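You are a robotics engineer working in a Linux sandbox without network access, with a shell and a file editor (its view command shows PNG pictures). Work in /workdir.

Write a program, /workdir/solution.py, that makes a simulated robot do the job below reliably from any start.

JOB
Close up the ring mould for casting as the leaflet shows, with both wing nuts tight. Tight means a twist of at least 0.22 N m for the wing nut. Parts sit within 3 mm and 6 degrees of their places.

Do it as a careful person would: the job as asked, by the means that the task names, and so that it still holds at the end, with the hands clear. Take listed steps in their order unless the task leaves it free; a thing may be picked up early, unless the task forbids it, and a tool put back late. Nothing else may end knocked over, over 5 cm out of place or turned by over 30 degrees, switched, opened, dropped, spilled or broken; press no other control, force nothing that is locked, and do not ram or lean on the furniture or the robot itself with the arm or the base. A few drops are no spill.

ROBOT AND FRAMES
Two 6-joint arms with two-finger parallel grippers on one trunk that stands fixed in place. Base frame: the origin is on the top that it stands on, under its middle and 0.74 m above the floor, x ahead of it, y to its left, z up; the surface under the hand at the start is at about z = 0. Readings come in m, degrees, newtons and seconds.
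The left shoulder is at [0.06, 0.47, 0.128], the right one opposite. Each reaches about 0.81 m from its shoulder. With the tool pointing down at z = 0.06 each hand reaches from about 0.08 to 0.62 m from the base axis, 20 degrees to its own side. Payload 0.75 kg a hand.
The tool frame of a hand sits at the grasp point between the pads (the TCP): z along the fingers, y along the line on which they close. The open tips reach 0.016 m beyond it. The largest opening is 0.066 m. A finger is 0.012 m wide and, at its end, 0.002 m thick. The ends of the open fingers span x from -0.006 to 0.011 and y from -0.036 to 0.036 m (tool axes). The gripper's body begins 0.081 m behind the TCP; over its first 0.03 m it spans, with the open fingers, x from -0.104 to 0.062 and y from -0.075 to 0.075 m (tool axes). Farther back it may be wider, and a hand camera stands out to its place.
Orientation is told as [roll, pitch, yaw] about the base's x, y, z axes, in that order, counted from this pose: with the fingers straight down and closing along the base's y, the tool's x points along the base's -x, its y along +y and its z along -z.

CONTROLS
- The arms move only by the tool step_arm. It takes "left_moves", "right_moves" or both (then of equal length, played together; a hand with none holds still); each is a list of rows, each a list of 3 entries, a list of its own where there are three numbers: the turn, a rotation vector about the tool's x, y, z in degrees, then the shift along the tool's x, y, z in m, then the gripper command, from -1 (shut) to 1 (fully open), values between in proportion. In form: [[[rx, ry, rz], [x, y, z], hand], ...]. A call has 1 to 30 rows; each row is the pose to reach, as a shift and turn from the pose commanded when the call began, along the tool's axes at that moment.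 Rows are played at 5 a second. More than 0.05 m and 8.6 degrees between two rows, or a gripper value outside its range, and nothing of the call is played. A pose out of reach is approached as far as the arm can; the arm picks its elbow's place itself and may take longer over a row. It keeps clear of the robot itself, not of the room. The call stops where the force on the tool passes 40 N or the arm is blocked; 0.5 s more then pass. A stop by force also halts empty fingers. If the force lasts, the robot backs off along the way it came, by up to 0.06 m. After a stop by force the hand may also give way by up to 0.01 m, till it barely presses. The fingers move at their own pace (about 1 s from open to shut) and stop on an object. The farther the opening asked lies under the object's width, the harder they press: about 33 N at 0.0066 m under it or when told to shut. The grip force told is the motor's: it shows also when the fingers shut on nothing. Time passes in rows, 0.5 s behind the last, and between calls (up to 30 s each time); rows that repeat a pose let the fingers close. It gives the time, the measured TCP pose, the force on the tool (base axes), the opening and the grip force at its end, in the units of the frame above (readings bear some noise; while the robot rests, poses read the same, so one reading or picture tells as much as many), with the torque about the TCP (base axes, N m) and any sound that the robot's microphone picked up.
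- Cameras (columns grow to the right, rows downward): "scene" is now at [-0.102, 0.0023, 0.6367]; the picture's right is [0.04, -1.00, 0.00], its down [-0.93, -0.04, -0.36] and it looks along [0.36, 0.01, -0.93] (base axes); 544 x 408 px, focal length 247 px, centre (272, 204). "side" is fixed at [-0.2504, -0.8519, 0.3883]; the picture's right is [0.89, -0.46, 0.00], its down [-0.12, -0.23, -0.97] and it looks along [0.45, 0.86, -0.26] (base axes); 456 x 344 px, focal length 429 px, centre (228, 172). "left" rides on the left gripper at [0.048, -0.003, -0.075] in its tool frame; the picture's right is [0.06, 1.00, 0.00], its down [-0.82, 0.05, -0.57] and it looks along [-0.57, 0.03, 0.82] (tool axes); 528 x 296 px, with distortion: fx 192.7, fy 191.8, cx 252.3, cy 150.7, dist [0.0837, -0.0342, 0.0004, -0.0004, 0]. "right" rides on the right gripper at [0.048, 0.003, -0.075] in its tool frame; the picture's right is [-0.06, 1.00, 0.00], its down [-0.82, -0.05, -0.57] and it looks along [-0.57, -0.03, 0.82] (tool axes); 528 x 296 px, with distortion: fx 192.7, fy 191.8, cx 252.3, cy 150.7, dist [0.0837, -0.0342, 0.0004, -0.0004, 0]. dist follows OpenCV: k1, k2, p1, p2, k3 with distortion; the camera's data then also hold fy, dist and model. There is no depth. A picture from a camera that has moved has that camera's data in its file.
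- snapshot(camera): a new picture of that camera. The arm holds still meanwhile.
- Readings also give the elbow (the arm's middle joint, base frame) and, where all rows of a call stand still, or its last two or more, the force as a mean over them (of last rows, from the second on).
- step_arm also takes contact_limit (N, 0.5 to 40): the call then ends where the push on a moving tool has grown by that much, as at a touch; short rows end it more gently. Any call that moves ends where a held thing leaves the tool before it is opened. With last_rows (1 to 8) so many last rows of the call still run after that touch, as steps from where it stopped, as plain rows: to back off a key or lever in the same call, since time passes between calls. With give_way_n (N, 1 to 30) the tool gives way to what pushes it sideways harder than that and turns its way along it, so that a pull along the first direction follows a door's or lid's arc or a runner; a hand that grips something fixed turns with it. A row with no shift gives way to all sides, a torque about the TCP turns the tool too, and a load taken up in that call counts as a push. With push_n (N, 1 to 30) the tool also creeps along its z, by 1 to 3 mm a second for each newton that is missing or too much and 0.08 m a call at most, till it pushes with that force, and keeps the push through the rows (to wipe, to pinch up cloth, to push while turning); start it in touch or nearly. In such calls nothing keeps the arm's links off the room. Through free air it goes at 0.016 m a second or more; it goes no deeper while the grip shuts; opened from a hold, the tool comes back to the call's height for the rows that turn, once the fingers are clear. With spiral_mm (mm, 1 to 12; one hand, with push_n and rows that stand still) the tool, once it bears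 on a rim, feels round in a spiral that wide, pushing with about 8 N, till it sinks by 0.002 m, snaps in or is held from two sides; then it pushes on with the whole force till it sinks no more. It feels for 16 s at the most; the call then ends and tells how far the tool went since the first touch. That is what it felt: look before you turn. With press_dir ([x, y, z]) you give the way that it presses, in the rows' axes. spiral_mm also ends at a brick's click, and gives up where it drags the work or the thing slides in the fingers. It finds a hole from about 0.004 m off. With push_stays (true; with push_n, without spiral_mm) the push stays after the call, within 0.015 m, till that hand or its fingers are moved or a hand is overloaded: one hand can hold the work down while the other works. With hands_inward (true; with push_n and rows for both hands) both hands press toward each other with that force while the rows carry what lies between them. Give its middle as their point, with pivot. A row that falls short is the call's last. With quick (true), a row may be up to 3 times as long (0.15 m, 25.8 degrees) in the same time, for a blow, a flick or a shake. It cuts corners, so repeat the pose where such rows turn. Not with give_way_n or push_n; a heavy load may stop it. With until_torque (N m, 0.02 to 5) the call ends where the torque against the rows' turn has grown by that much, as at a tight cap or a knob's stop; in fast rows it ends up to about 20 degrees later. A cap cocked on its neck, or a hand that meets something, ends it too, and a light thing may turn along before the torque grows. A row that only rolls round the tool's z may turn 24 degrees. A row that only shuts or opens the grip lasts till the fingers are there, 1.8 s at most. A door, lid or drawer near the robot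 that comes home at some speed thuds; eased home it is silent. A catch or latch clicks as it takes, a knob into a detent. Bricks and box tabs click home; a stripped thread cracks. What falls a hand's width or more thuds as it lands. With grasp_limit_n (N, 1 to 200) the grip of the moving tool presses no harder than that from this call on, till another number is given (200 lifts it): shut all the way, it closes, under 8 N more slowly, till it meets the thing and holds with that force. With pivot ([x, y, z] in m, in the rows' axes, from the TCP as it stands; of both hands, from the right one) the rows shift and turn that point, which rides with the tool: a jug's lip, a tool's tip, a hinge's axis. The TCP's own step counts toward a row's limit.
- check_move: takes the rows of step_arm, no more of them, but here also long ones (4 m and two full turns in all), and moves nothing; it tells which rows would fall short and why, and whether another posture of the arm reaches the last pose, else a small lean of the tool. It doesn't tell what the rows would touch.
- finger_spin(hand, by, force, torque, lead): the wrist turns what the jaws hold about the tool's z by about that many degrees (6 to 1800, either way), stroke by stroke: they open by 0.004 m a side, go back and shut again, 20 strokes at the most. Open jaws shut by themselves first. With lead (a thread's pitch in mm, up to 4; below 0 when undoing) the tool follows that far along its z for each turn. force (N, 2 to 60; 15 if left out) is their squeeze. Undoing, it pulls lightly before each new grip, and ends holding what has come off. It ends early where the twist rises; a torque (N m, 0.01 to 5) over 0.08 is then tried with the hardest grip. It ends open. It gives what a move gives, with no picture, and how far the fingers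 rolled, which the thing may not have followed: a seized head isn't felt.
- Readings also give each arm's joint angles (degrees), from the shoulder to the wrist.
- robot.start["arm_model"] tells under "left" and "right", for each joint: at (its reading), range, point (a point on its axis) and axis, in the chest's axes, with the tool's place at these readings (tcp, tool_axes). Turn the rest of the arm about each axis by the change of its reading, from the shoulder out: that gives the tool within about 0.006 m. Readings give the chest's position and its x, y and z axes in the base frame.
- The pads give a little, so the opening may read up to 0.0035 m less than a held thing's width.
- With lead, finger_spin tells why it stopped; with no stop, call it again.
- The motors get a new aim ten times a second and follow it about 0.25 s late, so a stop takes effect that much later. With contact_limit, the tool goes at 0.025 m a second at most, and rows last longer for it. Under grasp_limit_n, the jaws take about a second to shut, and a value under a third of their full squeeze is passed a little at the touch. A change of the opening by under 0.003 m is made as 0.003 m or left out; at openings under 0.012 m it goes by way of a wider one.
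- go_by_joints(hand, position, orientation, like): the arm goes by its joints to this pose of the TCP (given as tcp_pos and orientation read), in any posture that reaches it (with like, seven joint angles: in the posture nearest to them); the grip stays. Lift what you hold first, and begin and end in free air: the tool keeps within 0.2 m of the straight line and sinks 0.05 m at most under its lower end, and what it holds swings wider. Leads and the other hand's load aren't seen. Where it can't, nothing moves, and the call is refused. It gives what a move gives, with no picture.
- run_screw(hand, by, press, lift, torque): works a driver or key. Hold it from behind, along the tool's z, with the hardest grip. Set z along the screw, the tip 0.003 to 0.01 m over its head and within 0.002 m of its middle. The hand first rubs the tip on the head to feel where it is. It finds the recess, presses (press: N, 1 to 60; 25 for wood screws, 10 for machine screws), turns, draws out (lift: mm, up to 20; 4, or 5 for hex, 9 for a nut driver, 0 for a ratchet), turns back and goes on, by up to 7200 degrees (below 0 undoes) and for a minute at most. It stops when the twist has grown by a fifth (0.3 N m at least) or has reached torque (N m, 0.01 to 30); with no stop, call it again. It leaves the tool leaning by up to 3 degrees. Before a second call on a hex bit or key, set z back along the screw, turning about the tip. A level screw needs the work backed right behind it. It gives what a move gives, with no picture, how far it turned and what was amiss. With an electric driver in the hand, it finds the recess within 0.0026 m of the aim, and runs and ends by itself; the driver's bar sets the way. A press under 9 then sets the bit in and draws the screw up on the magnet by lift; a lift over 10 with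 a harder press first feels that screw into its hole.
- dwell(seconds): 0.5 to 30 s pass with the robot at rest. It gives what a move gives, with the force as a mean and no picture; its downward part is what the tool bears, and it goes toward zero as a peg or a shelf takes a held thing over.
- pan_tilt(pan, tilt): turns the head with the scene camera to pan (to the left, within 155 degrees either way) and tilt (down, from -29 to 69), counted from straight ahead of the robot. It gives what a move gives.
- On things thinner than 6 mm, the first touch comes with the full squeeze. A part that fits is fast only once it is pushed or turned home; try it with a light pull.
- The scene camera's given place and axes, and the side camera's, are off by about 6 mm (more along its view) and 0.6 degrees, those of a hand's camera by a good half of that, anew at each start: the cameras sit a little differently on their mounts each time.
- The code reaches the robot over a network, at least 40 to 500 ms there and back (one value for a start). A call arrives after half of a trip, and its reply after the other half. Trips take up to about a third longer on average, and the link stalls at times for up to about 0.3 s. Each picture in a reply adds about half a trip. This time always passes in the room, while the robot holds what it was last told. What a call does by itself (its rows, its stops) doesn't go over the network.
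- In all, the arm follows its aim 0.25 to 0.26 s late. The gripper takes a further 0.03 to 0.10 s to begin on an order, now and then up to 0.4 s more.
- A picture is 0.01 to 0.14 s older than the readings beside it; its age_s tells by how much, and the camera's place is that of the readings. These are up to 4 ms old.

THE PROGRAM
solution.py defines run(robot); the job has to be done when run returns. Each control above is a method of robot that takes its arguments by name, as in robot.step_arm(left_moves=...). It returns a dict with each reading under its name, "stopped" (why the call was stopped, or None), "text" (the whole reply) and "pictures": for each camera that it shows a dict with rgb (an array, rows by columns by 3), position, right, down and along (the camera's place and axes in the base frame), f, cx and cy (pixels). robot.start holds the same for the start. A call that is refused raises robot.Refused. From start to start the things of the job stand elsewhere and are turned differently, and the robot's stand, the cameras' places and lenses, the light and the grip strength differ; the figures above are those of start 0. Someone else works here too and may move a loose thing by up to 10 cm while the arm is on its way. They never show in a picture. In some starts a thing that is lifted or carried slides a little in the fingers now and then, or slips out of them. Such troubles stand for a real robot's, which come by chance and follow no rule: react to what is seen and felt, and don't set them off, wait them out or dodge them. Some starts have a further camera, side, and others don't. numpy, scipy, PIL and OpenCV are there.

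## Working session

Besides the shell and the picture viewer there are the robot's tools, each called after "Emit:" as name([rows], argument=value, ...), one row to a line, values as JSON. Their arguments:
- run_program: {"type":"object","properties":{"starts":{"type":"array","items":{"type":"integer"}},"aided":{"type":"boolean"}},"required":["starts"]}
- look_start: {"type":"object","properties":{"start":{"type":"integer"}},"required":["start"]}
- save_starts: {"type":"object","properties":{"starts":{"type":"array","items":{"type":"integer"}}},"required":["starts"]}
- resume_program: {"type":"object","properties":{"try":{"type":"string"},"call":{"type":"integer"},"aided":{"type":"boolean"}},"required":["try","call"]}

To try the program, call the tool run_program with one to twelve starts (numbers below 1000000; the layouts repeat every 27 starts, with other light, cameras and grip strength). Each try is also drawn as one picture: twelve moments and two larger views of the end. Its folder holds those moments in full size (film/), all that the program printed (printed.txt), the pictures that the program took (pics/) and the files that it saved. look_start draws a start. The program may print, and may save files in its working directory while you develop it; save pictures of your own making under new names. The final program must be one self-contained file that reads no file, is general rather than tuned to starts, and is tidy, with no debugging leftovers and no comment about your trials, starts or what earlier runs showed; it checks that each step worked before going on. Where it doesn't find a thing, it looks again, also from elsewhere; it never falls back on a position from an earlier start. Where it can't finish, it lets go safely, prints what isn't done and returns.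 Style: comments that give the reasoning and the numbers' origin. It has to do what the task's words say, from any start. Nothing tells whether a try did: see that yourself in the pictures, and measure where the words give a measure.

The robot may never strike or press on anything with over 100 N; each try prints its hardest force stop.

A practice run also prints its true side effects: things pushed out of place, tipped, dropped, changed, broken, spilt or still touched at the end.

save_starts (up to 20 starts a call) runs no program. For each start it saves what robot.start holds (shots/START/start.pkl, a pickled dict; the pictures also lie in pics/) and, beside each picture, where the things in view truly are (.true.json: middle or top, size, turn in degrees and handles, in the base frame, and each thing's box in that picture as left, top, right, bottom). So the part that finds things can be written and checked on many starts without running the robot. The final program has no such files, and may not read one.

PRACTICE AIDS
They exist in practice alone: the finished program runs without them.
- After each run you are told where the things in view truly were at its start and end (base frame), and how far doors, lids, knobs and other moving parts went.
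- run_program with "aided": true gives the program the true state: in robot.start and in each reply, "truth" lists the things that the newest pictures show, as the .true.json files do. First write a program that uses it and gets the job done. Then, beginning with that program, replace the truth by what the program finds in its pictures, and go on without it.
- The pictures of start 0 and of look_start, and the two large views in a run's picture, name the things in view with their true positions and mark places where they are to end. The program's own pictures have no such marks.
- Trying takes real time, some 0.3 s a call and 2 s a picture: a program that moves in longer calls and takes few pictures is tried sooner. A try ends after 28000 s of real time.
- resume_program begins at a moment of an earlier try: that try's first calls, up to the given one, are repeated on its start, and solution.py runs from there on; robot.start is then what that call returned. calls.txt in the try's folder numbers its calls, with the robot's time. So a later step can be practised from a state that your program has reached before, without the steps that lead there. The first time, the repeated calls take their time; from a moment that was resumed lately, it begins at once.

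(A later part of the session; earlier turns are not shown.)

```bash
cd /workdir && sed -n 1480,1680p solution.py
```

```text
        solids = self.fixtures() + solids_of([thing for thing in self.loose if thing.mark > SURE])
        spots = lattice(np.arange(AREA[0, 0], 0.5, 3 * MM), np.arange(*AREA[:, 1], 3 * MM), [0.0])
        on_mould = LOWER_HALF.solids[0].moved(self.mould).distance(spots + 0.01 * Z) < 0
        spots[on_mould, 2] = self.mould[2, 3] + (0 if self.wanted()[UPPER_HALF] else PLATE)
        things = []
        for rest in kind.rests:
            middles = spots + Thing(kind, rest.frame, rest).middle
            is_free = np.min([solid.distance(middles) for solid in solids], 0) > 2 * MM
            things += outlines(kind, rest, spots[is_free], self.pictures)

        def best_first(things, cost):
            return sorted(things, key=lambda thing: cost * norm(thing.middle - self.last_place) - thing.mark)

        things = best_first(things, 0.3)[:12]
        for thing in things:
            thing.mark = np.mean([close_fit(colours.view, thing, leeway(0.05, 5, 2, 0.3), colours.hiders).share
                                  for colours in self.pictures if colours.sees(thing.middle[None])[0]])
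        return best_first([thing for thing in things if thing.mark > 0.5], 1)

    def dropped_half(self):
        """The upper half as the survey's pictures show it, or None. Large as it is, it may have landed on something."""
        pictures = [Colours(colours.view, solids_of(self.others)) for colours in self.pictures
                    if norm(colours.view.camera[:2, 3] - self.last_place[:2]) < 0.3]
        # The lower half has much the same outline.
        lower_half = LOWER_HALF.solids[0].moved(self.mould)
        things = [thing for thing in propped(UPPER_HALF, self.last_place, pictures)
                  if thing.mark > 0.6 and lower_half.distance(thing.frame[:3, 3]) > 0]
        return max(things, key=lambda thing: thing.mark, default=None)


# ---------------------------------------------------------------- which hand takes what, and how


class Seat(NamedTuple):
    frame: np.ndarray  # of the part when it is home
    depth: float  # how far above that it meets the seat's rim; 0 for a place on the table


class Plan(NamedTuple):
    mark: float
    arm: Arm
    grip: Grip
    opening: float
    thing: Thing
    like: np.ndarray  # which of the thing's like poses the grip is counted in
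    seat: Seat


BACK = shift(z=-45 * MM)  # from a grip to where the hand looks at it; the tips then clear the tallest part
LIFT = shift(z=40 * MM)  # a part that has been gripped is raised so far, over its neighbours
HOVER = 15 * MM  # a carried part halts so far above its seat's rim
RELEASE = 8 * MM  # the fingers open by so much to let go
SPOTS = lattice(np.arange(0.02, 0.37, 0.02), around(0.34, 0.02))  # where a part may be put down


def off_the_table(tools):
    """The tool poses, raised by up to 2 mm where the finger tips would scrape the table."""
    raised = np.array(tools)
    raised[:, 2, 3] += np.clip(0.5 * MM - lowest(raised, hand_points(10 * MM)), 0, 2 * MM)
    return raised


def places_at(spots, rest):
    """The ways to turn a part that has this rest at these spots on the table."""
    return [Seat(spot @ turn(Z, yaw) @ rest.frame, 0) for spot in spots for yaw in range(0, 360, 30)]


def best_seat(arm, hold, width, seats, solids):
    """The seat at which a hand that holds a part so has the most room, and its mark."""
    # A part that is to lie on its side may as well lie on the opposite one.
    seats = seats + [seat._replace(frame=seat.frame @ turn(Z, 180)) for seat in seats if seat.frame[2, 2] < 0.9]
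    tools = np.array([shift(z=2 * MM) @ seat.frame @ inverse(hold) for seat in seats])
    lifts = np.array([shift(z=seat.depth + HOVER) for seat in seats])
    marks = comfort(arm, tools, lifts @ tools, width + RELEASE, solids + GUARDED)
    return seats[marks.argmax()], marks.max()


class Planner(Bench):
    """Chooses the arm and the grip that suit both the place where a part lies and the one where it goes."""

    def __init__(self, robot):
        super().__init__(robot)
        self.failed = []  # arm and tool pose of each grip that went wrong since the last part was fitted
        self.refuted = []  # and the things that a close look didn't bear out
        self.guarded = GUARDED  # what a hand keeps out of when it takes a part

    def grip_marks(self, arm, tools, opening, thing):
        """How good each tool pose is for taking the thing."""
        return comfort(arm, tools, tools @ BACK, opening, self.obstacles(thing) + self.guarded)

    def has_failed(self, arm, tools):
        """For each tool pose, whether this arm has just failed within 20 mm and 20 degrees of it."""
        failed = np.zeros(len(tools), bool)
        for tool in (tool for other, tool in self.failed if other is arm):
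            gaps = np.array([gap_between(tool, other) for other in tools])
            failed |= (norm(gaps[:, :3], axis=1) < np.radians(20)) & (norm(gaps[:, 3:], axis=1) < 0.02)
        return failed

    def plan(self, things, seats):
        """The arm, the grip, the thing and the seat that leave the most room, or None."""
        kind, best = things[0].kind, None
        around_seats = self.obstacles(things[0] if len(things) == 1 else None)
        ways = [grip for grip in kind.grips if grip.seats or not seats[0].depth]
        for grip, arm in itertools.product(ways, self.arms):
            if best and best.mark > -4.5 - grip.cost:  # no pair of poses is more comfortable than that
                break
            seat, seat_mark = best_seat(arm, inverse(grip.tool), grip.width, seats, around_seats)
            if seat_mark == -np.inf:
                continue
            # Fingers that open wide forgive more, but need more room.
            for thing, (play, cost) in itertools.product(things, ((14 * MM, 0), (8 * MM, 2))):
                tools = off_the_table(thing.frame @ kind.likes @ grip.tool)
                picks = self.grip_marks(arm, tools, grip.width + play, thing)
                picks[self.has_failed(arm, tools)] = -np.inf
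                mark = picks.max() + seat_mark - grip.cost - cost
                if mark > (best.mark if best else -np.inf):
                    best = Plan(mark, arm, grip, grip.width + play, thing, kind.likes[picks.argmax()], seat)
        return best

    def has_way(self, plan):
        """Whether the plan's hand can carry its part to the seat; the head's post may be in the way."""
        arm, tool, thing = plan.arm, plan.grip.tool, plan.thing
        points = np.vstack([hand_points(plan.grip.width), carry(inverse(tool), thing.kind.skin)])
        start, goal = LIFT @ thing.frame @ plan.like @ tool, shift(z=plan.seat.depth + HOVER) @ plan.seat.frame @ tool
        return route(arm, arm.solve(start), goal, points, self.obstacles(thing)) is not None

    def free_spots(self, kind, but=None):
        """Places on the table that have room for such a part and for the fingers, the best first."""
        spots = np.array([shift(x, y) for x, y in SPOTS])
        room = clearance(spots, np.zeros((1, 3)), self.obstacles(but), 1.0) - kind.rests[0].size / 2
        # More than 45 mm is of no use; near the mould both arms reach best.
        marks = np.minimum(room, 0.045) - 0.1 * norm(SPOTS - self.mould[:2, 3], axis=1)
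        chosen = []
        for index in np.argsort(-marks):
            if room[index] > 0.02 and all(norm(spots[index] - other) > 0.05 for other in chosen):
                chosen.append(spots[index])
        return chosen[:12]

    def stopover(self, thing, seats):
        """A plan that puts the thing down where a hand can take it on to a seat, or None. It is the best of four."""
        kind, found = thing.kind, []
        for spot, rest in itertools.product(self.free_spots(kind, thing), dict.fromkeys([kind.rests[0], thing.rest])):
            places = places_at([spot], rest)
            if len(found) == 4 or not self.plan([thing], places):
                continue
            onward = [self.plan([Thing(kind, place.frame, rest)], seats) for place in places]
            marks = np.array([plan.mark if plan else -np.inf for plan in onward])
            places = [place for place, mark in zip(places, marks) if mark > marks.max() - 2]
            if places and (plan := self.plan([thing], places)) and self.has_way(plan):
                found.append(plan._replace(mark=plan.mark + marks.max()))
        return max(found, key=lambda plan: plan.mark, default=None)

    def clearing(self, thing):
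        """A plan that takes away a neighbour that crowds the thing, or else takes the thing to open ground; or None."""
        def gap(other):
            return min(solid.distance(thing.middle) for solid in other.solids)

        crowd = sorted((other for other in self.loose if other is not thing and gap(other) < 0.07), key=gap)
        for other in crowd + [thing]:
            spots = [spot for spot in self.free_spots(other.kind) if norm(spot[:3, 3] - thing.middle) > 0.1]
            if spots and (plan := self.plan([other], places_at(spots[:4], other.rest))) and self.has_way(plan):
                return plan
        return None

    def candidates(self, kind):
        """The parts of this kind that are worth going for. If none shows on the mat, the likeliest stray."""
        def is_new(thing):
            return not any(thing.is_much_like(other) for other in self.refuted)

        if kind is UPPER_HALF and self.pictures and (half := self.dropped_half()):
            self.loose = [other for other in self.loose if other.kind is not kind] + [half]
            return [half]
        things = [thing for thing in self.loose if thing.kind is kind and (thing.mark > SURE or is_new(thing))]
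        if things:
            return things
        for thing in filter(is_new, self.strays(kind)):
            if self.plan([thing], places_at(self.free_spots(kind)[:4], thing.rest)):
                self.loose = [other for other in self.loose if other.mark > SURE or not other.overlaps(thing)] + [thing]
                return [thing]
        raise Hitch(f"no {kind.name} was found")

    def choose(self, kind, seats):
        """The next move that brings a part of this kind nearer to one of these seats."""
        things = self.candidates(kind)
        spun = [seat._replace(frame=seat.frame @ spin) for seat in seats for spin in kind.spins]
        # The guard's reach is only roughly known, so a part that lies within it is still tried for at last.
        for guarded in (GUARDED, []):
            self.guarded = guarded
            plans = itertools.chain([self.plan(things, spun)], (self.stopover(thing, spun) for thing in things),
                                    map(self.clearing, things))
            if plan := next(filter(None, plans), None):
                return plan
        self.failed = []  # with no other way left, those grips get another chance
        raise Hitch(f"no hand can take a {kind.name} to its seat")


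# ---------------------------------------------------------------- taking parts to their seats


class Step(NamedTuple):
    kind: Kind
```

```bash
cd /workdir && cat src/85_nuts.py src/90_run.py; cat build.py; ls dev; cat dev/sum.sh; ls runs | tail -30
```

```text
# ---------------------------------------------------------------- the whole job

PITCH = 1.25 * MM  # M8
NUT_DOWN = 17.5 * MM  # the height of a tight nut's foot above the lower half's top face
SNUG = 0.15  # N m; a free nut takes next to none, and the wrist's friction reads as 0.05
TIGHT = 0.5  # N m as read: twice what is asked, since the reading is noisy; the fingers are pried open from 0.75
CLEAR_OF_WINGS = 52 * MM  # the wings span 41 mm


class Job(Fitter):
    """Works through the leaflet."""

    def __init__(self, robot):
        super().__init__(robot)
        self.tight = []

    def open_seats(self, step):
        depth = (step.rim - step.home) * MM
        seats = [Seat(self.mould @ shift(x * MM, y * MM, step.home * MM), depth) for x, y in step.places]
        for thing in self.fitted:
            here = [norm(thing.frame[:2, 3] - seat.frame[:2, 3]) < 0.01 for seat in seats]
            if thing.kind is step.kind:
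                seats = [seat for seat, taken in zip(seats, here) if not taken]
            elif thing.kind is WASHER:  # it has shown where its stud is
                seats = [seat._replace(frame=pose([*thing.frame[:2, 3], seat.frame[2, 3]])) if under else seat
                         for seat, under in zip(seats, here)]
        return seats

    def do(self, step):
        """One step of the leaflet. After a hitch the part is looked for and taken anew."""
        trouble = None
        for _ in range(2 * step.kind.count + 8):
            try:
                self.free_hand()
                self.survey(step.kind)
                plan = self.choose(step.kind, self.open_seats(step))
                self.pick(plan)
                (self.fit if plan.seat.depth else self.set_down)(plan.arm, plan.seat)
            except Hitch as hitch:
                trouble = hitch
            if not self.open_seats(step):
                return
        raise trouble or Hitch(f"no hand got a {step.kind.name} to its seat")

    def free_hand(self):
        """If a hitch has left a part in the fingers, puts it down on the table."""
        if not self.held:
            return
        arm, kind = self.carrier, self.held.kind
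        self.check_hold(arm)
        points, solids = self.outline(arm), self.obstacles()
        for rest in kind.rests:
            options = [best_seat(arm, self.held.frame, arm.width, places_at([spot], rest), solids)
                       for spot in self.free_spots(kind)]
            for place, mark in sorted(options, key=lambda option: -option[1]):
                if mark > -np.inf and route(arm, arm.angles, self.above(place, HOVER), points, solids) is not None:
                    return self.set_down(arm, place)
        raise Hitch(f"there is no place to put the {kind.name} down")

    # ---- the wing nuts

    def turning_pose(self, arm, nut):
        """The tool on the nut's axis and across its hub's flats, in the wrist's roll that leaves most of a stroke."""
        tools = nut.frame @ NUT.spins @ pose((TURNING.tool[2, 3] + 0.5 * MM) * Z, TURNING.tool[:3, :3])
        return min(tools, key=lambda tool: abs(np.degrees(arm.solve(tool)[5]) - STROKE[0] - 40))

    def take_nut(self, arm, nut):
        """Looks how the nut stands on its stud, and puts the open fingers round it."""
        arm.opening = 30 * MM
        self.go(arm, self.turning_pose(arm, nut) @ BACK)
        fit = self.fit_of(arm, nut, leeway(0.3, 10, 0.3, 1))
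        if fit.share + fit.mark < STEP_OF[NUT].proof:
            raise Hitch("a wing nut doesn't show on its stud")
        nut.frame = pose([*nut.frame[:2, 3], fit.frame[2, 3]]) @ turn(Z, heading(fit.frame))
        if not self.reach_in(arm, self.turning_pose(arm, nut)):
            arm.move(arm.tool @ BACK, 0.008)
            raise Hitch("the fingers don't get round a wing nut")

    def turn_nut(self, arm, nut, degrees, **options):
        """Rolls the wrist, and keeps track of the nut that goes with it."""
        before = arm.angles[5]
        stopped = arm.roll(degrees, **options)
        turned = np.degrees(arm.angles[5] - before)
        nut.frame = nut.frame @ turn(Z, -turned)
        nut.frame[2, 3] = max(nut.frame[2, 3] - PITCH * turned / 360, self.mould[2, 3] + NUT_DOWN)
        return stopped

    def run_down(self, arm, nut):
        """Turns the nut in half turns till it meets the washer. The thread has five and a half turns."""
        for _ in range(16):
            # The strokes shake the joints loose from their friction, so the command allows for the sag alone.
            arm.command([arm.aim_for(arm.solve(self.turning_pose(arm, nut)))])
            if abs(arm.set_opening(0) - TURNING.width) > 3 * MM:
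                return False
            if self.turn_nut(arm, nut, STROKE[1] - np.degrees(arm.angles[5]), pace=15, until_torque=SNUG):
                return True
            arm.set_opening(CLEAR_OF_WINGS)
            arm.roll(STROKE[0] - STROKE[1])
        return False

    def draw_tight(self, arm, nut):
        """Goes on in small steps till the twist is there; it grows by about 0.02 N m a degree."""
        for _ in range(16):
            self.turn_nut(arm, nut, 4)
            if arm.reads("torque")[2] > TIGHT:
                return True
        return False

    def tighten(self, nut):
        arm = max(self.arms, key=lambda arm: arm.chain.room(arm.solve(self.turning_pose(arm, nut) @ BACK)))
        for _ in range(4):
            try:
                self.take_nut(arm, nut)
            except Hitch:
                continue
            is_tight = self.run_down(arm, nut) and self.draw_tight(arm, nut)
            arm.set_opening(CLEAR_OF_WINGS)
            arm.move(arm.tool @ BACK, 0.008)
            arm.take_aim()
            # A nut that jams on its way down gives the same twist, but stands too high.
            fit = self.fit_of(arm, nut, leeway(0.3, 10, 0.3, 1))
            if is_tight and fit.frame[2, 3] < self.mould[2, 3] + NUT_DOWN + 2 * MM:
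                self.tight.append(nut)
                return
        raise Hitch("a wing nut doesn't get tight")

    # ---- from start to end

    def work(self):
        self.get_ready()
        for step in STEPS:
            self.do(step)
        for nut in self.fitted[-NUT.count:]:
            self.tighten(nut)

    def put_straight_down(self):
        """Lowers the held part where it is, till it or the hand is about to bear on something, and lets go."""
        arm = self.carrier
        tools = np.array([shift(z=-drop) @ arm.tool for drop in np.arange(0, arm.tool[2, 3], MM)])
        points = self.outline(arm)
        is_free = np.minimum(clearance(tools, points, self.obstacles()), lowest(tools, points)) > MM
        arm.move(tools[is_free.argmin()], 0.006)
        self.let_go(arm)

    def clear_away(self):
        """Leaves the hands empty and away from the work."""
        try:
            self.free_hand()
        except Hitch:
            if self.held:
                self.put_straight_down()
        for arm in self.arms:
            self.park(arm)

    def not_done(self):
        missing = [f"{count} x {kind.name} not fitted" for kind, count in self.wanted().items() if count]
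        return missing + [f"{NUT.count - len(self.tight)} x wing nut not tight"] * (len(self.tight) < NUT.count)


def run(robot):
    job = Job(robot)
    for stage in (job.work, job.clear_away):
        try:
            stage()
        except (Hitch, robot.Refused) as trouble:
            print(f"Stopped: {trouble}.")
    left = job.not_done()
    print(f"Not done: {', '.join(left)}." if left else "The mould is closed and both wing nuts are tight.")
import glob,sys
src=''.join(open(f).read() for f in sorted(glob.glob('/workdir/src/*.py')))
open('/workdir/dev/lib.py','w').write(src)
if len(sys.argv)>1:
    open('/workdir/solution.py','w').write(src+''.join('\n\n'+open('/workdir/dev/'+f+'.py').read() for f in sys.argv[1:] if f!='final'))
__pycache__
bench0.py
cal4.pkl
cal6.pkl
ds.py
e0.py
e1.py
e2.py
e3.py
e4.py
e4b.py
e5.py
e6.py
e7.py
edit.py
f9.pkl
fg.py
fit4.pkl
geo.py
half26.pkl
held.pkl
hooks.py
jl.py
kin.py
lib.py
m1.py
n1.py
n2.py
n3.py
n4.py
n5.py
n6.py
n7.py
n8.py
n9.py
old_80_job.txt
rec.py
rig.py
sum.sh
t1.py
t10.py
t11.py
t12.py
t13.py
t14.py
t15.py
t16.py
t17.py
t18.py
t19.py
t2.py
t20.py
t21.py
t22.py
t23.py
t24.py
t25.py
t26.py
t27.py
t28.py
t29.py
t3.py
t30.py
t31.py
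t32.py
t33.py
t4.py
t40.py
t41.py
t42.py
t43.py
t44.py
t45.py
t46.py
t47.py
t48.py
t5.py
t50.py
t51.py
t52.py
t53.py
t54.py
t55.py
t56.py
t57.py
t58.py
t59.py
t6.py
t60.py
t61.py
t62.py
t63.py
t64.py
t65.py
t66.py
t7.py
t8.py
t9.py
tools.py
u1.py
u10.py
u11.py
u12.py
u13.py
u14.py
u15.py
u16.py
u17.py
u18.py
u19.py
u2.py
u20.py
u21.py
u22.py
u23.py
u24.py
u25.py
u3.py
u4.py
u5.py
u6.py
u7.py
u8.py
u9.py
#!/bin/bash
for d in runs/$1_*; do echo "== $d"; grep -E "HITCH|BLOCKED|STOPOVER|NO THREAD|REFUSED|SOUND|Traceback|Error|END|STOPPED" $d/log.txt | grep -v "torque grew" | cut -c1-${2:-170}; done
039_start1046
039_start1049
040_start1046
041_start1057
041_start1060
041_start1064
041_start1070
041_start1073
041_start1074
042_start1060
042_start1080
042_start1081
042_start1082
042_start1083
042_start1087
043_start2709
043_start2710
043_start2714
043_start2715
043_start2716
043_start2718
044_start2705
044_start2713
044_start2719
044_start2722
044_start2724
044_start2725
045_start2709
045_start2724
045_start2725
```

```bash
cd /workdir && cat dev/hooks.py dev/rec.py dev/m1.py | head -260; grep -h -i "thread" runs/04[0-5]_*/log.txt | cut -c1-200 | head -60
```

```text
LAST={}
_locate=locate
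def locate(view,camera,shape,prior,*a,**k):
    f=_locate(view,camera,shape,prior,*a,**k);LAST.update(view=view,fit=f,prior=prior,camera=camera.copy());LAST['all']=LAST.get('all',[])[-3:]+[f];return f
def short(t): return '%s%s(%.0f,%.0f)%.2f'%(t.kind.name.split()[-1][:4],'' if t.rest is t.kind.rests[0] else 'L',*t.middle[:2]*1e3,t.mark)
def fitlog(): f=LAST['fit'];return '%s sh %.2f mk %.2f'%(dm(gap_between(LAST['prior'],f.frame)),f.share,f.mark)
hook(Bench,'overview',after=lambda r,b,j,pan:log('overview',r,j.mould is not None and (j.mould[:3,3]*1e3,heading(j.mould)),[short(t) for t in j.others+j.loose]))
def a_sight(r,b,j,arm): log('  sight',arm.side,fitlog());keep('mould',r,LAST['camera'],LAST['fit'].frame,[plain(t) for t in j.fitted],plain(j.held),arm.lens,ROBOT.truth,j.mould)
hook(Bench,'sight_mould',after=a_sight)
def a_take(r,b,j,arm,view):
    log('  take_in',arm.side,arm.tool[:3,3],'%d/%d'%(len(j.loose),sum(j.wanted().values())),'%.1fs'%(time.process_time()-b),[short(t) for t in j.loose if t.mark<=SURE or (ROBOT.truth and 0)])
    keep('take',view,[plain(t) for t in j.loose],[plain(t) for t in j.fitted+j.others],ROBOT.truth,j.mould,[(s.frame,s.half,s.is_round) for o in j.arms for s in arm_solids(o,o is not arm)])
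hook(Bench,'take_in',lambda *a:time.process_time(),a_take)
hook(Bench,'travel')
hook(Bench,'strays',lambda *a:time.process_time(),lambda r,b,j,k:log('STRAYS',[short(t)+tr(j,k,t.frame) for t in r],'%.0fs'%(time.process_time()-b)))
hook(Bench,'survey',lambda j,*a:ROBOT.n,lambda r,b,j,*a:(b!=ROBOT.n and log('surveyed',[short(t) for t in j.loose]),j.held or checkpoint(j)))
def a_plan(r,b,j,kind,seats):
    log('PLAN',kind.name,r and '%s %.1f lean %.0f cost %.1f open %.0f %s -> %s%s'%(r.arm.side,r.mark,angle_between(r.grip.tool[:3,2],-Z),r.grip.cost,r.opening*1e3,short(r.thing),r.seat.frame[:3,3]*1e3,'' if r.seat.depth else ' STOPOVER'),'%.1fs'%(time.process_time()-b),'call',ROBOT.n)
hook(Planner,'choose',lambda *a,**k:time.process_time(),a_plan)
def a_again(r,b,j,arm,thing): log('  again',fitlog(),'from plan',dm(gap_between(thing.frame,r.frame)),tr(j,r.kind,r.frame))
hook(Fitter,'find_again',after=a_again)
hook(Fitter,'reach_in',after=lambda r,b,j,arm,tool:log('  reached' if r else '  REACH BLOCKED',err(arm,tool),arm.reads('contact_force')))
hook(Fitter,'pick',after=lambda r,b,j,p:log('  picked',p.arm.width,p.arm.reads('gripper_force'),'hold',dm(gap_between(inverse(p.grip.tool),j.held.frame))))
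hook(Fitter,'check_hold')
def a_hold(r,b,j,arm,view,*a):
    log('  hold',dm(gap_between(arm.tool@b,arm.tool@j.held.frame)),arm.width,tr(j,j.held.kind,arm.tool@j.held.frame))
    keep('held',view,arm.lens,plain(j.held),b,arm.tool,ROBOT.truth,j.mould,None)
hook(Fitter,'measure_slide',lambda j,*a:j.held.frame.copy(),a_hold)
hook(Fitter,'measure_tilt',lambda j,*a:j.held.frame.copy(),lambda r,b,j,arm,view:log('  tilt',dm(gap_between(arm.tool@b,arm.tool@j.held.frame)),tr(j,j.held.kind,arm.tool@j.held.frame)))
hook(Fitter,'aim_at_stud',after=lambda r,b,j,arm,seat:log('  stud',fitlog(),(r.frame-seat.frame)[:2,3]*1e3))
hook(Fitter,'line_up',lambda *a:ROBOT.n,lambda r,b,j,arm,seat:log('  lined',ROBOT.n-b,j.offset(arm,seat)*1e3-[0,0,seat.depth*1e3]))
hook(Fitter,'lower',after=lambda r,b,j,arm,seat,*a:log('  lowered' if r else '  BLOCKED',j.offset(arm,seat)*1e3,arm.reads('contact_force')))
hook(Fitter,'start_thread',after=lambda r,b,j,arm,seat:log('  thread' if r else '  NO THREAD',j.offset(arm,seat)*1e3,arm.reads('contact_force'),arm.width,np.degrees(arm.angles[5])))
hook(Fitter,'insert');hook(Fitter,'fit');hook(Fitter,'set_down',after=lambda *a:log('  set down'))
def a_fit(r,b,j,arm,thing,doubt):
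    log('  seat',fitlog(),tr(j,thing.kind,thing.frame),'t',ROBOT.t);keep('seat',LAST['view'],thing.kind.name,thing.frame,r.frame,ROBOT.truth,j.mould)
hook(Fitter,'fit_of',after=a_fit)
hook(Job,'do');hook(Job,'free_hand');hook(Job,'take_nut')
def a_turn(r,b,j,arm,nut,deg,**k):
    log('  turn %.0f j6 %.0f'%(deg,np.degrees(arm.angles[5])),'w',arm.width,'off',(arm.tool[:3,3]-nut.frame[:3,3])*1e3,'z %.1f'%((nut.frame[2,3]-j.mould[2,3])*1e3),'F',arm.reads('contact_force'),'Tz',arm.reads('torque')[2],'n',ROBOT.n)
hook(Job,'turn_nut',after=a_turn)
hook(Job,'tighten',lambda j,nut:checkpoint(j,'tighten'),lambda r,b,j,nut:log('TIGHT',ROBOT.t))
hook(Fitter,'note_hold',lambda j,*a:j.held.frame.copy(),lambda r,b,j,arm,d:log('  noted',dm(gap_between(arm.tool@b,arm.tool@j.held.frame))[3:],tr(j,j.held.kind,arm.tool@j.held.frame)))
hook(Bench,'dropped_half',lambda *a:time.process_time(),lambda r,b,j:log('  DROPPED HALF',r and (short(r),'tilt %.1f z %.1f'%(angle_between(r.frame[:3,2],Z),r.frame[2,3]*1e3),tr(j,r.kind,r.frame)),len(j.pictures),'%.0fs'%(time.process_time()-b)))
import pickle,time,traceback,os
np.set_printoptions(precision=2,suppress=True,linewidth=170)
KINDS={'dowel pin':PIN,'slot core':CORE,'upper mould half':UPPER_HALF,'pouring bush':BUSH,'thick washer':WASHER,'wing nut':NUT}
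class Rec:
    """dev: records calls and replies"""
    def __init__(s,robot): s.r=robot;s.start=robot.start;s.Refused=robot.Refused;s.L=[];s.truth=robot.start.get('truth');s.n=0;s.t=0
    def __getattr__(s,n):
        def f(**k):
            try: r=getattr(s.r,n)(**k)
            except s.Refused as e: s.L.append((n,k,str(e)));log('REFUSED',n,e);raise
            s.n+=1;s.t=r.get('t',s.t);s.L.append((n,k,{a:b for a,b in r.items() if a!='pictures'}));s.truth=r.get('truth',s.truth)
            if r.get('stopped'): log('STOPPED',n,r['stopped'])
            for key in r:
                if 'sound' in key or 'heard' in key: log('SOUND',key,r[key])
            return r
        return f
    def save(s): pickle.dump((dict(s.start),s.L),open('log.pkl','wb'))
LOG=open('log.txt','w');ROBOT=None
def log(*a): print(*a,file=LOG,flush=True)
def dm(t): return np.r_[np.degrees(t[:3]),t[3:]*1e3]
def err(arm,goal): return dm(gap_between(goal,arm.tool))
import gzip
KEEP=open('keep.pkl','wb')
def keep(tag,*a): pickle.dump((tag,)+tuple(slim(x) for x in a),KEEP);KEEP.flush()
def slim(x):
    if isinstance(x,View): return x.__dict__|{'_evidence':{},'rgb':x.rgb.astype(np.uint8),'blind':np.packbits(x.blind>0.5)}
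    return x
def W(job):
    m=job.mould[:3,3];return pose([min((0.146,0.196),key=lambda x:abs(x-m[0])),min((-.05,0,.05),key=lambda x:abs(x-m[1])),MOULD_TOP])@inverse(job.mould)
def tr(job,kind,frame):
    """truth of the nearest such thing: offset of its middle from my estimate (mm), tilt"""
    c=carry(W(job)@frame,Z*kind.height/2)
    T=[t for t in ROBOT.truth or [] if KINDS.get(t['name']) is kind]
    if not T: return 'T-'
    t=min(T,key=lambda t:norm(np.array(t['centre'])-c))
    return 'T%s tilt %s yaw %s'%(np.round((np.array(t['centre'])-c)*1e3,1),t['tilt'],t['yaw'])
def plain(t): return None if t is None else (t.kind.name,t.frame,t.kind.rests.index(t.rest),t.mark)
def unplain(p):
    if p is None: return None
    k={k.name:k for k in PARTS+OTHERS}[p[0]];return Thing(k,p[1],k.rests[p[2]],p[3])
def state(job):
    return dict(n=ROBOT.n,start=dict(job.robot.start),mould=job.mould,held=plain(job.held),last=job.last_place,
        lists={k:[plain(t) for t in getattr(job,k)] for k in('others','loose','fitted')},
        arms=[{k:(v.copy() if isinstance(v,np.ndarray) else list(v) if isinstance(v,list) else v) for k,v in a.__dict__.items() if k not in('robot','chain','reply')}|{'reply':{k:v for k,v in a.reply.items() if k!='pictures'}} for a in job.arms],
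        vantages=[(job.arms.index(a),t,w.astype(np.float16)) for a,t,w in job.vantages])
def checkpoint(job,tag=''):
    log('CHECKPOINT',ROBOT.n,'t',ROBOT.t,tag);os.makedirs('cp',exist_ok=True);pickle.dump(state(job),open('cp/%d.pkl'%ROBOT.n,'wb'))
def restore(robot,path):
    S=pickle.load(open(path,'rb'));robot.start=S['start'];robot.n=S['n'];job=Job(robot);job.mould=S['mould'];job.held=unplain(S['held']);job.last_place=S['last']
    for k,v in S['lists'].items(): setattr(job,k,[unplain(p) for p in v])
    for a,d in zip(job.arms,S['arms']): a.__dict__.update(d)
    job.vantages=[(job.arms[i],t,w.astype(float)) for i,t,w in S['vantages']];job.look_afresh()
    return job
def hook(cls,name,before=None,after=None):
    f=getattr(cls,name)
    def g(*a,**k):
        b=before(*a,**k) if before else None
        try: r=f(*a,**k)
        except Hitch as e:
            if not getattr(e,'told',0): log('HITCH in',name,':',e,'t',ROBOT.t,'call',ROBOT.n);e.told=1
            raise
        if after: after(r,b,*a,**k)
        return r
    setattr(cls,name,g)
real_run=run
def run(robot):
    global ROBOT
    r=ROBOT=Rec(robot);t0=time.time()
    try: main(r)
    except Exception: log(traceback.format_exc());print(traceback.format_exc()[-400:])
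    finally:
        import resource;log('END t',r.t,'calls',r.n,'real',round(time.time()-t0),'cpu',round(time.process_time()),'MB',resource.getrusage(resource.RUSAGE_SELF).ru_maxrss//1024)
        r.save()
def main(robot): real_run(robot)
  thread [-1.8   1.31  1.23] [ 0.9 -0.9  7.4] 0.0154 90.27869949005544
  thread [-1.88  0.93  2.16] [1.9 4.6 2.5] 0.0154 90.0049865420555
  thread [ 0.41  0.2  -0.53] [1.3 2.9 4.7] 0.0151 89.55199448321646
  thread [ 0.93 -0.09 -1.12] [-0.5  1.8 13.8] 0.0154 89.34034764062632
  thread [ 0.67  0.77 -1.87] [ 0.4 -0.3  9.6] 0.0152 89.60733375668178
  thread [-0.26  2.25 -0.34] [ 1.3  4.6 -2.9] 0.0152 88.77594835135115
  thread [-0.48  0.97  0.01] [-0.3  1.8  2.8] 0.0154 89.48749000469236
  thread [-0.65  0.51 -0.69] [-0.3  2.2  0.2] 0.0154 89.80933211962927
  thread [-0.48  1.24  0.31] [ 0.7  1.1 10.2] 0.0152 89.74045833580885
  thread [ 0.26  0.28 -0.13] [-1.1 -0.4  2.6] 0.0156 89.15211623549541
  thread [-1.27 -0.53  0.43] [1.5 8.3 2. ] 0.0155 89.46587555859264
  thread [-1.39  0.31  1.12] [-1.4 -2.1 10.6] 0.0155 89.34991100606713
  thread [0.83 2.24 1.24] [1.  1.8 9.9] 0.0155 89.61513651215395
  thread [0.73 1.9  0.57] [-0.7 -1.3  5.3] 0.0157 89.79783930433709
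  thread [-1.64  0.86 -0.12] [ 2.1  4.5 -4.9] 0.0152 89.37841090687671
  thread [-0.35 -0.37 -0.82] [ 2.7 -7.   0. ] 0.0152 89.71959430378891
  thread [ 0.9   0.33 -0.96] [-0.3 -1.6  3.4] 0.0156 89.01823035713606
  thread [1.55 0.92 1.14] [ 0.9 -2.5  6.9] 0.0156 89.30534088806021
  thread [0.38 0.6  0.89] [1.4 1.2 5.5] 0.0154 89.68725091902479
  thread [-1.28 -0.47 -1.55] [-0.4 -1.3  7.6] 0.0154 89.12039365187738
  thread [ 0.49 -0.8  -0.98] [-1.  -1.6  2.4] 0.0154 89.54529527187076
  thread [ 0.09 -0.69 -0.82] [ 1.   5.1 -1.1] 0.0154 89.46621500958548
  thread [-0.45  0.2  -0.21] [-0.8  0.5  1.7] 0.0154 89.05340482798778
  thread [ 0.49 -0.95  0.67] [ 1.2 -1.9  4.4] 0.0154 89.91302684129454
  thread [ 3.19 -2.06  0.02] [0.2 0.9 7.4] 0.0154 90.05358808747827
  NO THREAD [ 5.64 -0.93  5.56] [-0.7  0.2 -2.6] 0.0154 88.97245411273425
  NO THREAD [ 5.36 -1.5   6.26] [ 1.4  0.8 -3. ] 0.0154 88.66138601122867
  NO THREAD [ 4.85 -0.38  6.09] [ 1.   1.  -3.2] 0.0154 88.73675396024838
  thread [-0.16  0.26 -0.84] [1.5 1.3 1.7] 0.0154 89.1634064505515
  thread [-0.03  0.31 -5.32] [-0.9 -3.7  0.3] 0.0156 90.35212352289194
  thread [-0.76  2.27  1.29] [0.9 3.8 3.6] 0.0153 89.14970910519206
  thread [-0.57  0.54 -1.18] [ 2.4 -4.9 -1.4] 0.0153 89.47098801600465
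```

```bash
cd /workdir && grep -n -E "HITCH|BLOCKED|THREAD|thread|PICK|FIT|HOLD|hold" runs/045_start2724/log.txt | cut -c1-220 | head -120
```

```text
1:overview True (array([194.67, -47.42,  23.98]), np.float64(0.26883000951473535)) ['ingo(490,373)1.13', 'ingo(495,299)1.10', 'hold(252,222)1.06', 'leaf(447,-35)0.80', 'half(381,-415)1.03']
29:  picked 0.0086 33.7 hold [ 0.16 -0.05 -0.07  0.4  -0.05 -0.84]
31:  hold [0. 0. 0. 0. 0. 0.] 0.0086 T[0.3 0.7 0.8] tilt 0 yaw -36.0
43:  picked 0.0086 32.6 hold [ 0.15 -0.01 -0.03 -2.51 -0.05 -1.05]
45:  hold [0. 0. 0. 0. 0. 0.] 0.0086 T[ 1.9  0.1 -0.5] tilt 0 yaw -98.0
59:  picked 0.0154 33.6 hold [ 0.14  0.04  0.06 -1.53 -0.04 -0.81]
61:  hold [0. 0. 0. 0. 0. 0.] 0.0154 T[ 0.7 -0.8  1.1] tilt 0 yaw -90.0
76:  picked 0.0154 32.9 hold [-0.07 -0.03 -0.42  0.7   0.02 -0.78]
78:  hold [0. 0. 0. 0. 0. 0.] 0.0154 T[-0.6  1.2  1.1] tilt 0 yaw 89.0
90:  picked 0.0154 33.1 hold [ 0.14  0.1  -0.17  0.04 -0.04  0.3 ]
92:  hold [0. 0. 0. 0. 0. 0.] 0.0154 T[-0.3  1.4  0.4] tilt 1 yaw -90.0
104:  picked 0.0372 32.7 hold [-0.05  0.03 -0.14 -3.74  0.    0.33]
106:  hold [0. 0. 0. 0. 0. 0.] 0.0372 T[-0.6  0.2 -0.2] tilt 0 yaw 90.0
121:  picked 0.0358 32.5 hold [-0.02 -0.08  0.23 -1.86  0.01 -0.38]
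123:  hold [0. 0. 0. 0. 0. 0.] 0.0358 T[ 0.9 -1.   0.2] tilt 1 yaw -90.0
137:  picked 0.0312 33.0 hold [-0.25 -0.05 -0.22 -2.31  0.12 -1.19]
139:  hold [0. 0. 0. 0. 0. 0.] 0.0312 T[-0.4 -0.3 -0.3] tilt 1 yaw -140.0
151:  picked 0.0228 33.0 hold [ 0.26 -0.06 -0.06 -0.43 -0.01  1.12]
155:  hold [0. 0. 0. 0. 0. 0.] 0.0228 T[ 0.  -0.7 -0.1] tilt 0 yaw -178.0
164:HITCH in find_again : the washer isn't where it was t 539.7 call 322
173:  picked 0.0228 33.0 hold [-0.1  -0.11  0.04 -0.82  0.01  1.58]
177:  hold [0. 0. 0. 0. 0. 0.] 0.0228 T[ 2.6 -0.1  0.4] tilt 1 yaw 5.0
180:  BLOCKED [ 0.41  1.36 10.87] [-0.5 -2.5 10.2]
184:  BLOCKED [ 0.69  0.77 10.79] [ 0.2 -1.7 11.8]
188:  BLOCKED [ 0.74  0.79 10.73] [ 0.5 -2.3 11. ]
201:  picked 0.0154 32.6 hold [-0.   -0.27  0.04 -1.94 -0.   -0.19]
203:  hold [0. 0. 0. 0. 0. 0.] 0.0154 T[ 2.4 -0.6  0.3] tilt 1 yaw 177.0
207:  hold [0. 0. 0. 0. 0. 0.] 0.0154 T[0.3 0.5 0.8] tilt 0 yaw -3.0
208:  thread [ 3.19 -2.06  0.02] [0.2 0.9 7.4] 0.0154 90.05358808747827
215:HITCH in fit : the wing nut doesn't show in its seat t 672.5 call 412
224:  picked 0.0154 32.9 hold [-0.12  0.26  0.07 -1.21  0.01  1.23]
225:  hold [0. 0. 0. 0. 0. 0.] 0.0154 T[ 2.7 -1.   0.5] tilt 0 yaw -150.0
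235:  picked 0.0154 32.8 hold [ 0.15  0.04 -0.28 -3.07 -0.01 -0.7 ]
237:  hold [0. 0. 0. 0. 0. 0.] 0.0154 T[ 2.7 -0.5  0.3] tilt 0 yaw 178.0
241:  hold [0. 0. 0. 0. 0. 0.] 0.0154 T[ 0.4  0.  -0.1] tilt 1 yaw -2.0
242:  NO THREAD [ 5.64 -0.93  5.56] [-0.7  0.2 -2.6] 0.0154 88.97245411273425
247:  hold [0. 0. 0. 0. 0. 0.] 0.0154 T[ 0.6 -0.4  0.2] tilt 1 yaw -2.0
248:  NO THREAD [ 5.36 -1.5   6.26] [ 1.4  0.8 -3. ] 0.0154 88.66138601122867
253:  hold [0. 0. 0. 0. 0. 0.] 0.0154 T[0.8 0.3 0.4] tilt 0 yaw -2.0
254:  NO THREAD [ 4.85 -0.38  6.09] [ 1.   1.  -3.2] 0.0154 88.73675396024838
259:  hold [0. 0. 0. 0. 0. 0.] 0.0154 T[ 1.4 -0.2  0.3] tilt 0 yaw -1.0
260:  thread [-0.16  0.26 -0.84] [1.5 1.3 1.7] 0.0154 89.1634064505515
268:HITCH in pick : the fingers missed the wing nut t 1018.4 call 550
293:  picked 0.0391 32.4 hold [ 0.36 -0.29 -0.03 -0.73 -0.04  0.98]
294:  hold [0. 0. 0. 0. 0. 0.] 0.0391 T[ 2.4 -2.2 -1.8] tilt 20 yaw -66.0
304:  picked 0.0158 32.7 hold [-0.    0.11 -0.09 -0.39  0.    0.19]
306:  hold [-0.   -0.   -0.    0.   -0.   -7.25] 0.0158 T[ 2.3 -1.3  8.2] tilt 1 yaw 10.0
310:  hold [0. 0. 0. 0. 0. 0.] 0.0158 T[ 1.3 -0.3  8.3] tilt 0 yaw -170.0
311:  thread [-0.03  0.31 -5.32] [-0.9 -3.7  0.3] 0.0156 90.35212352289194
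```

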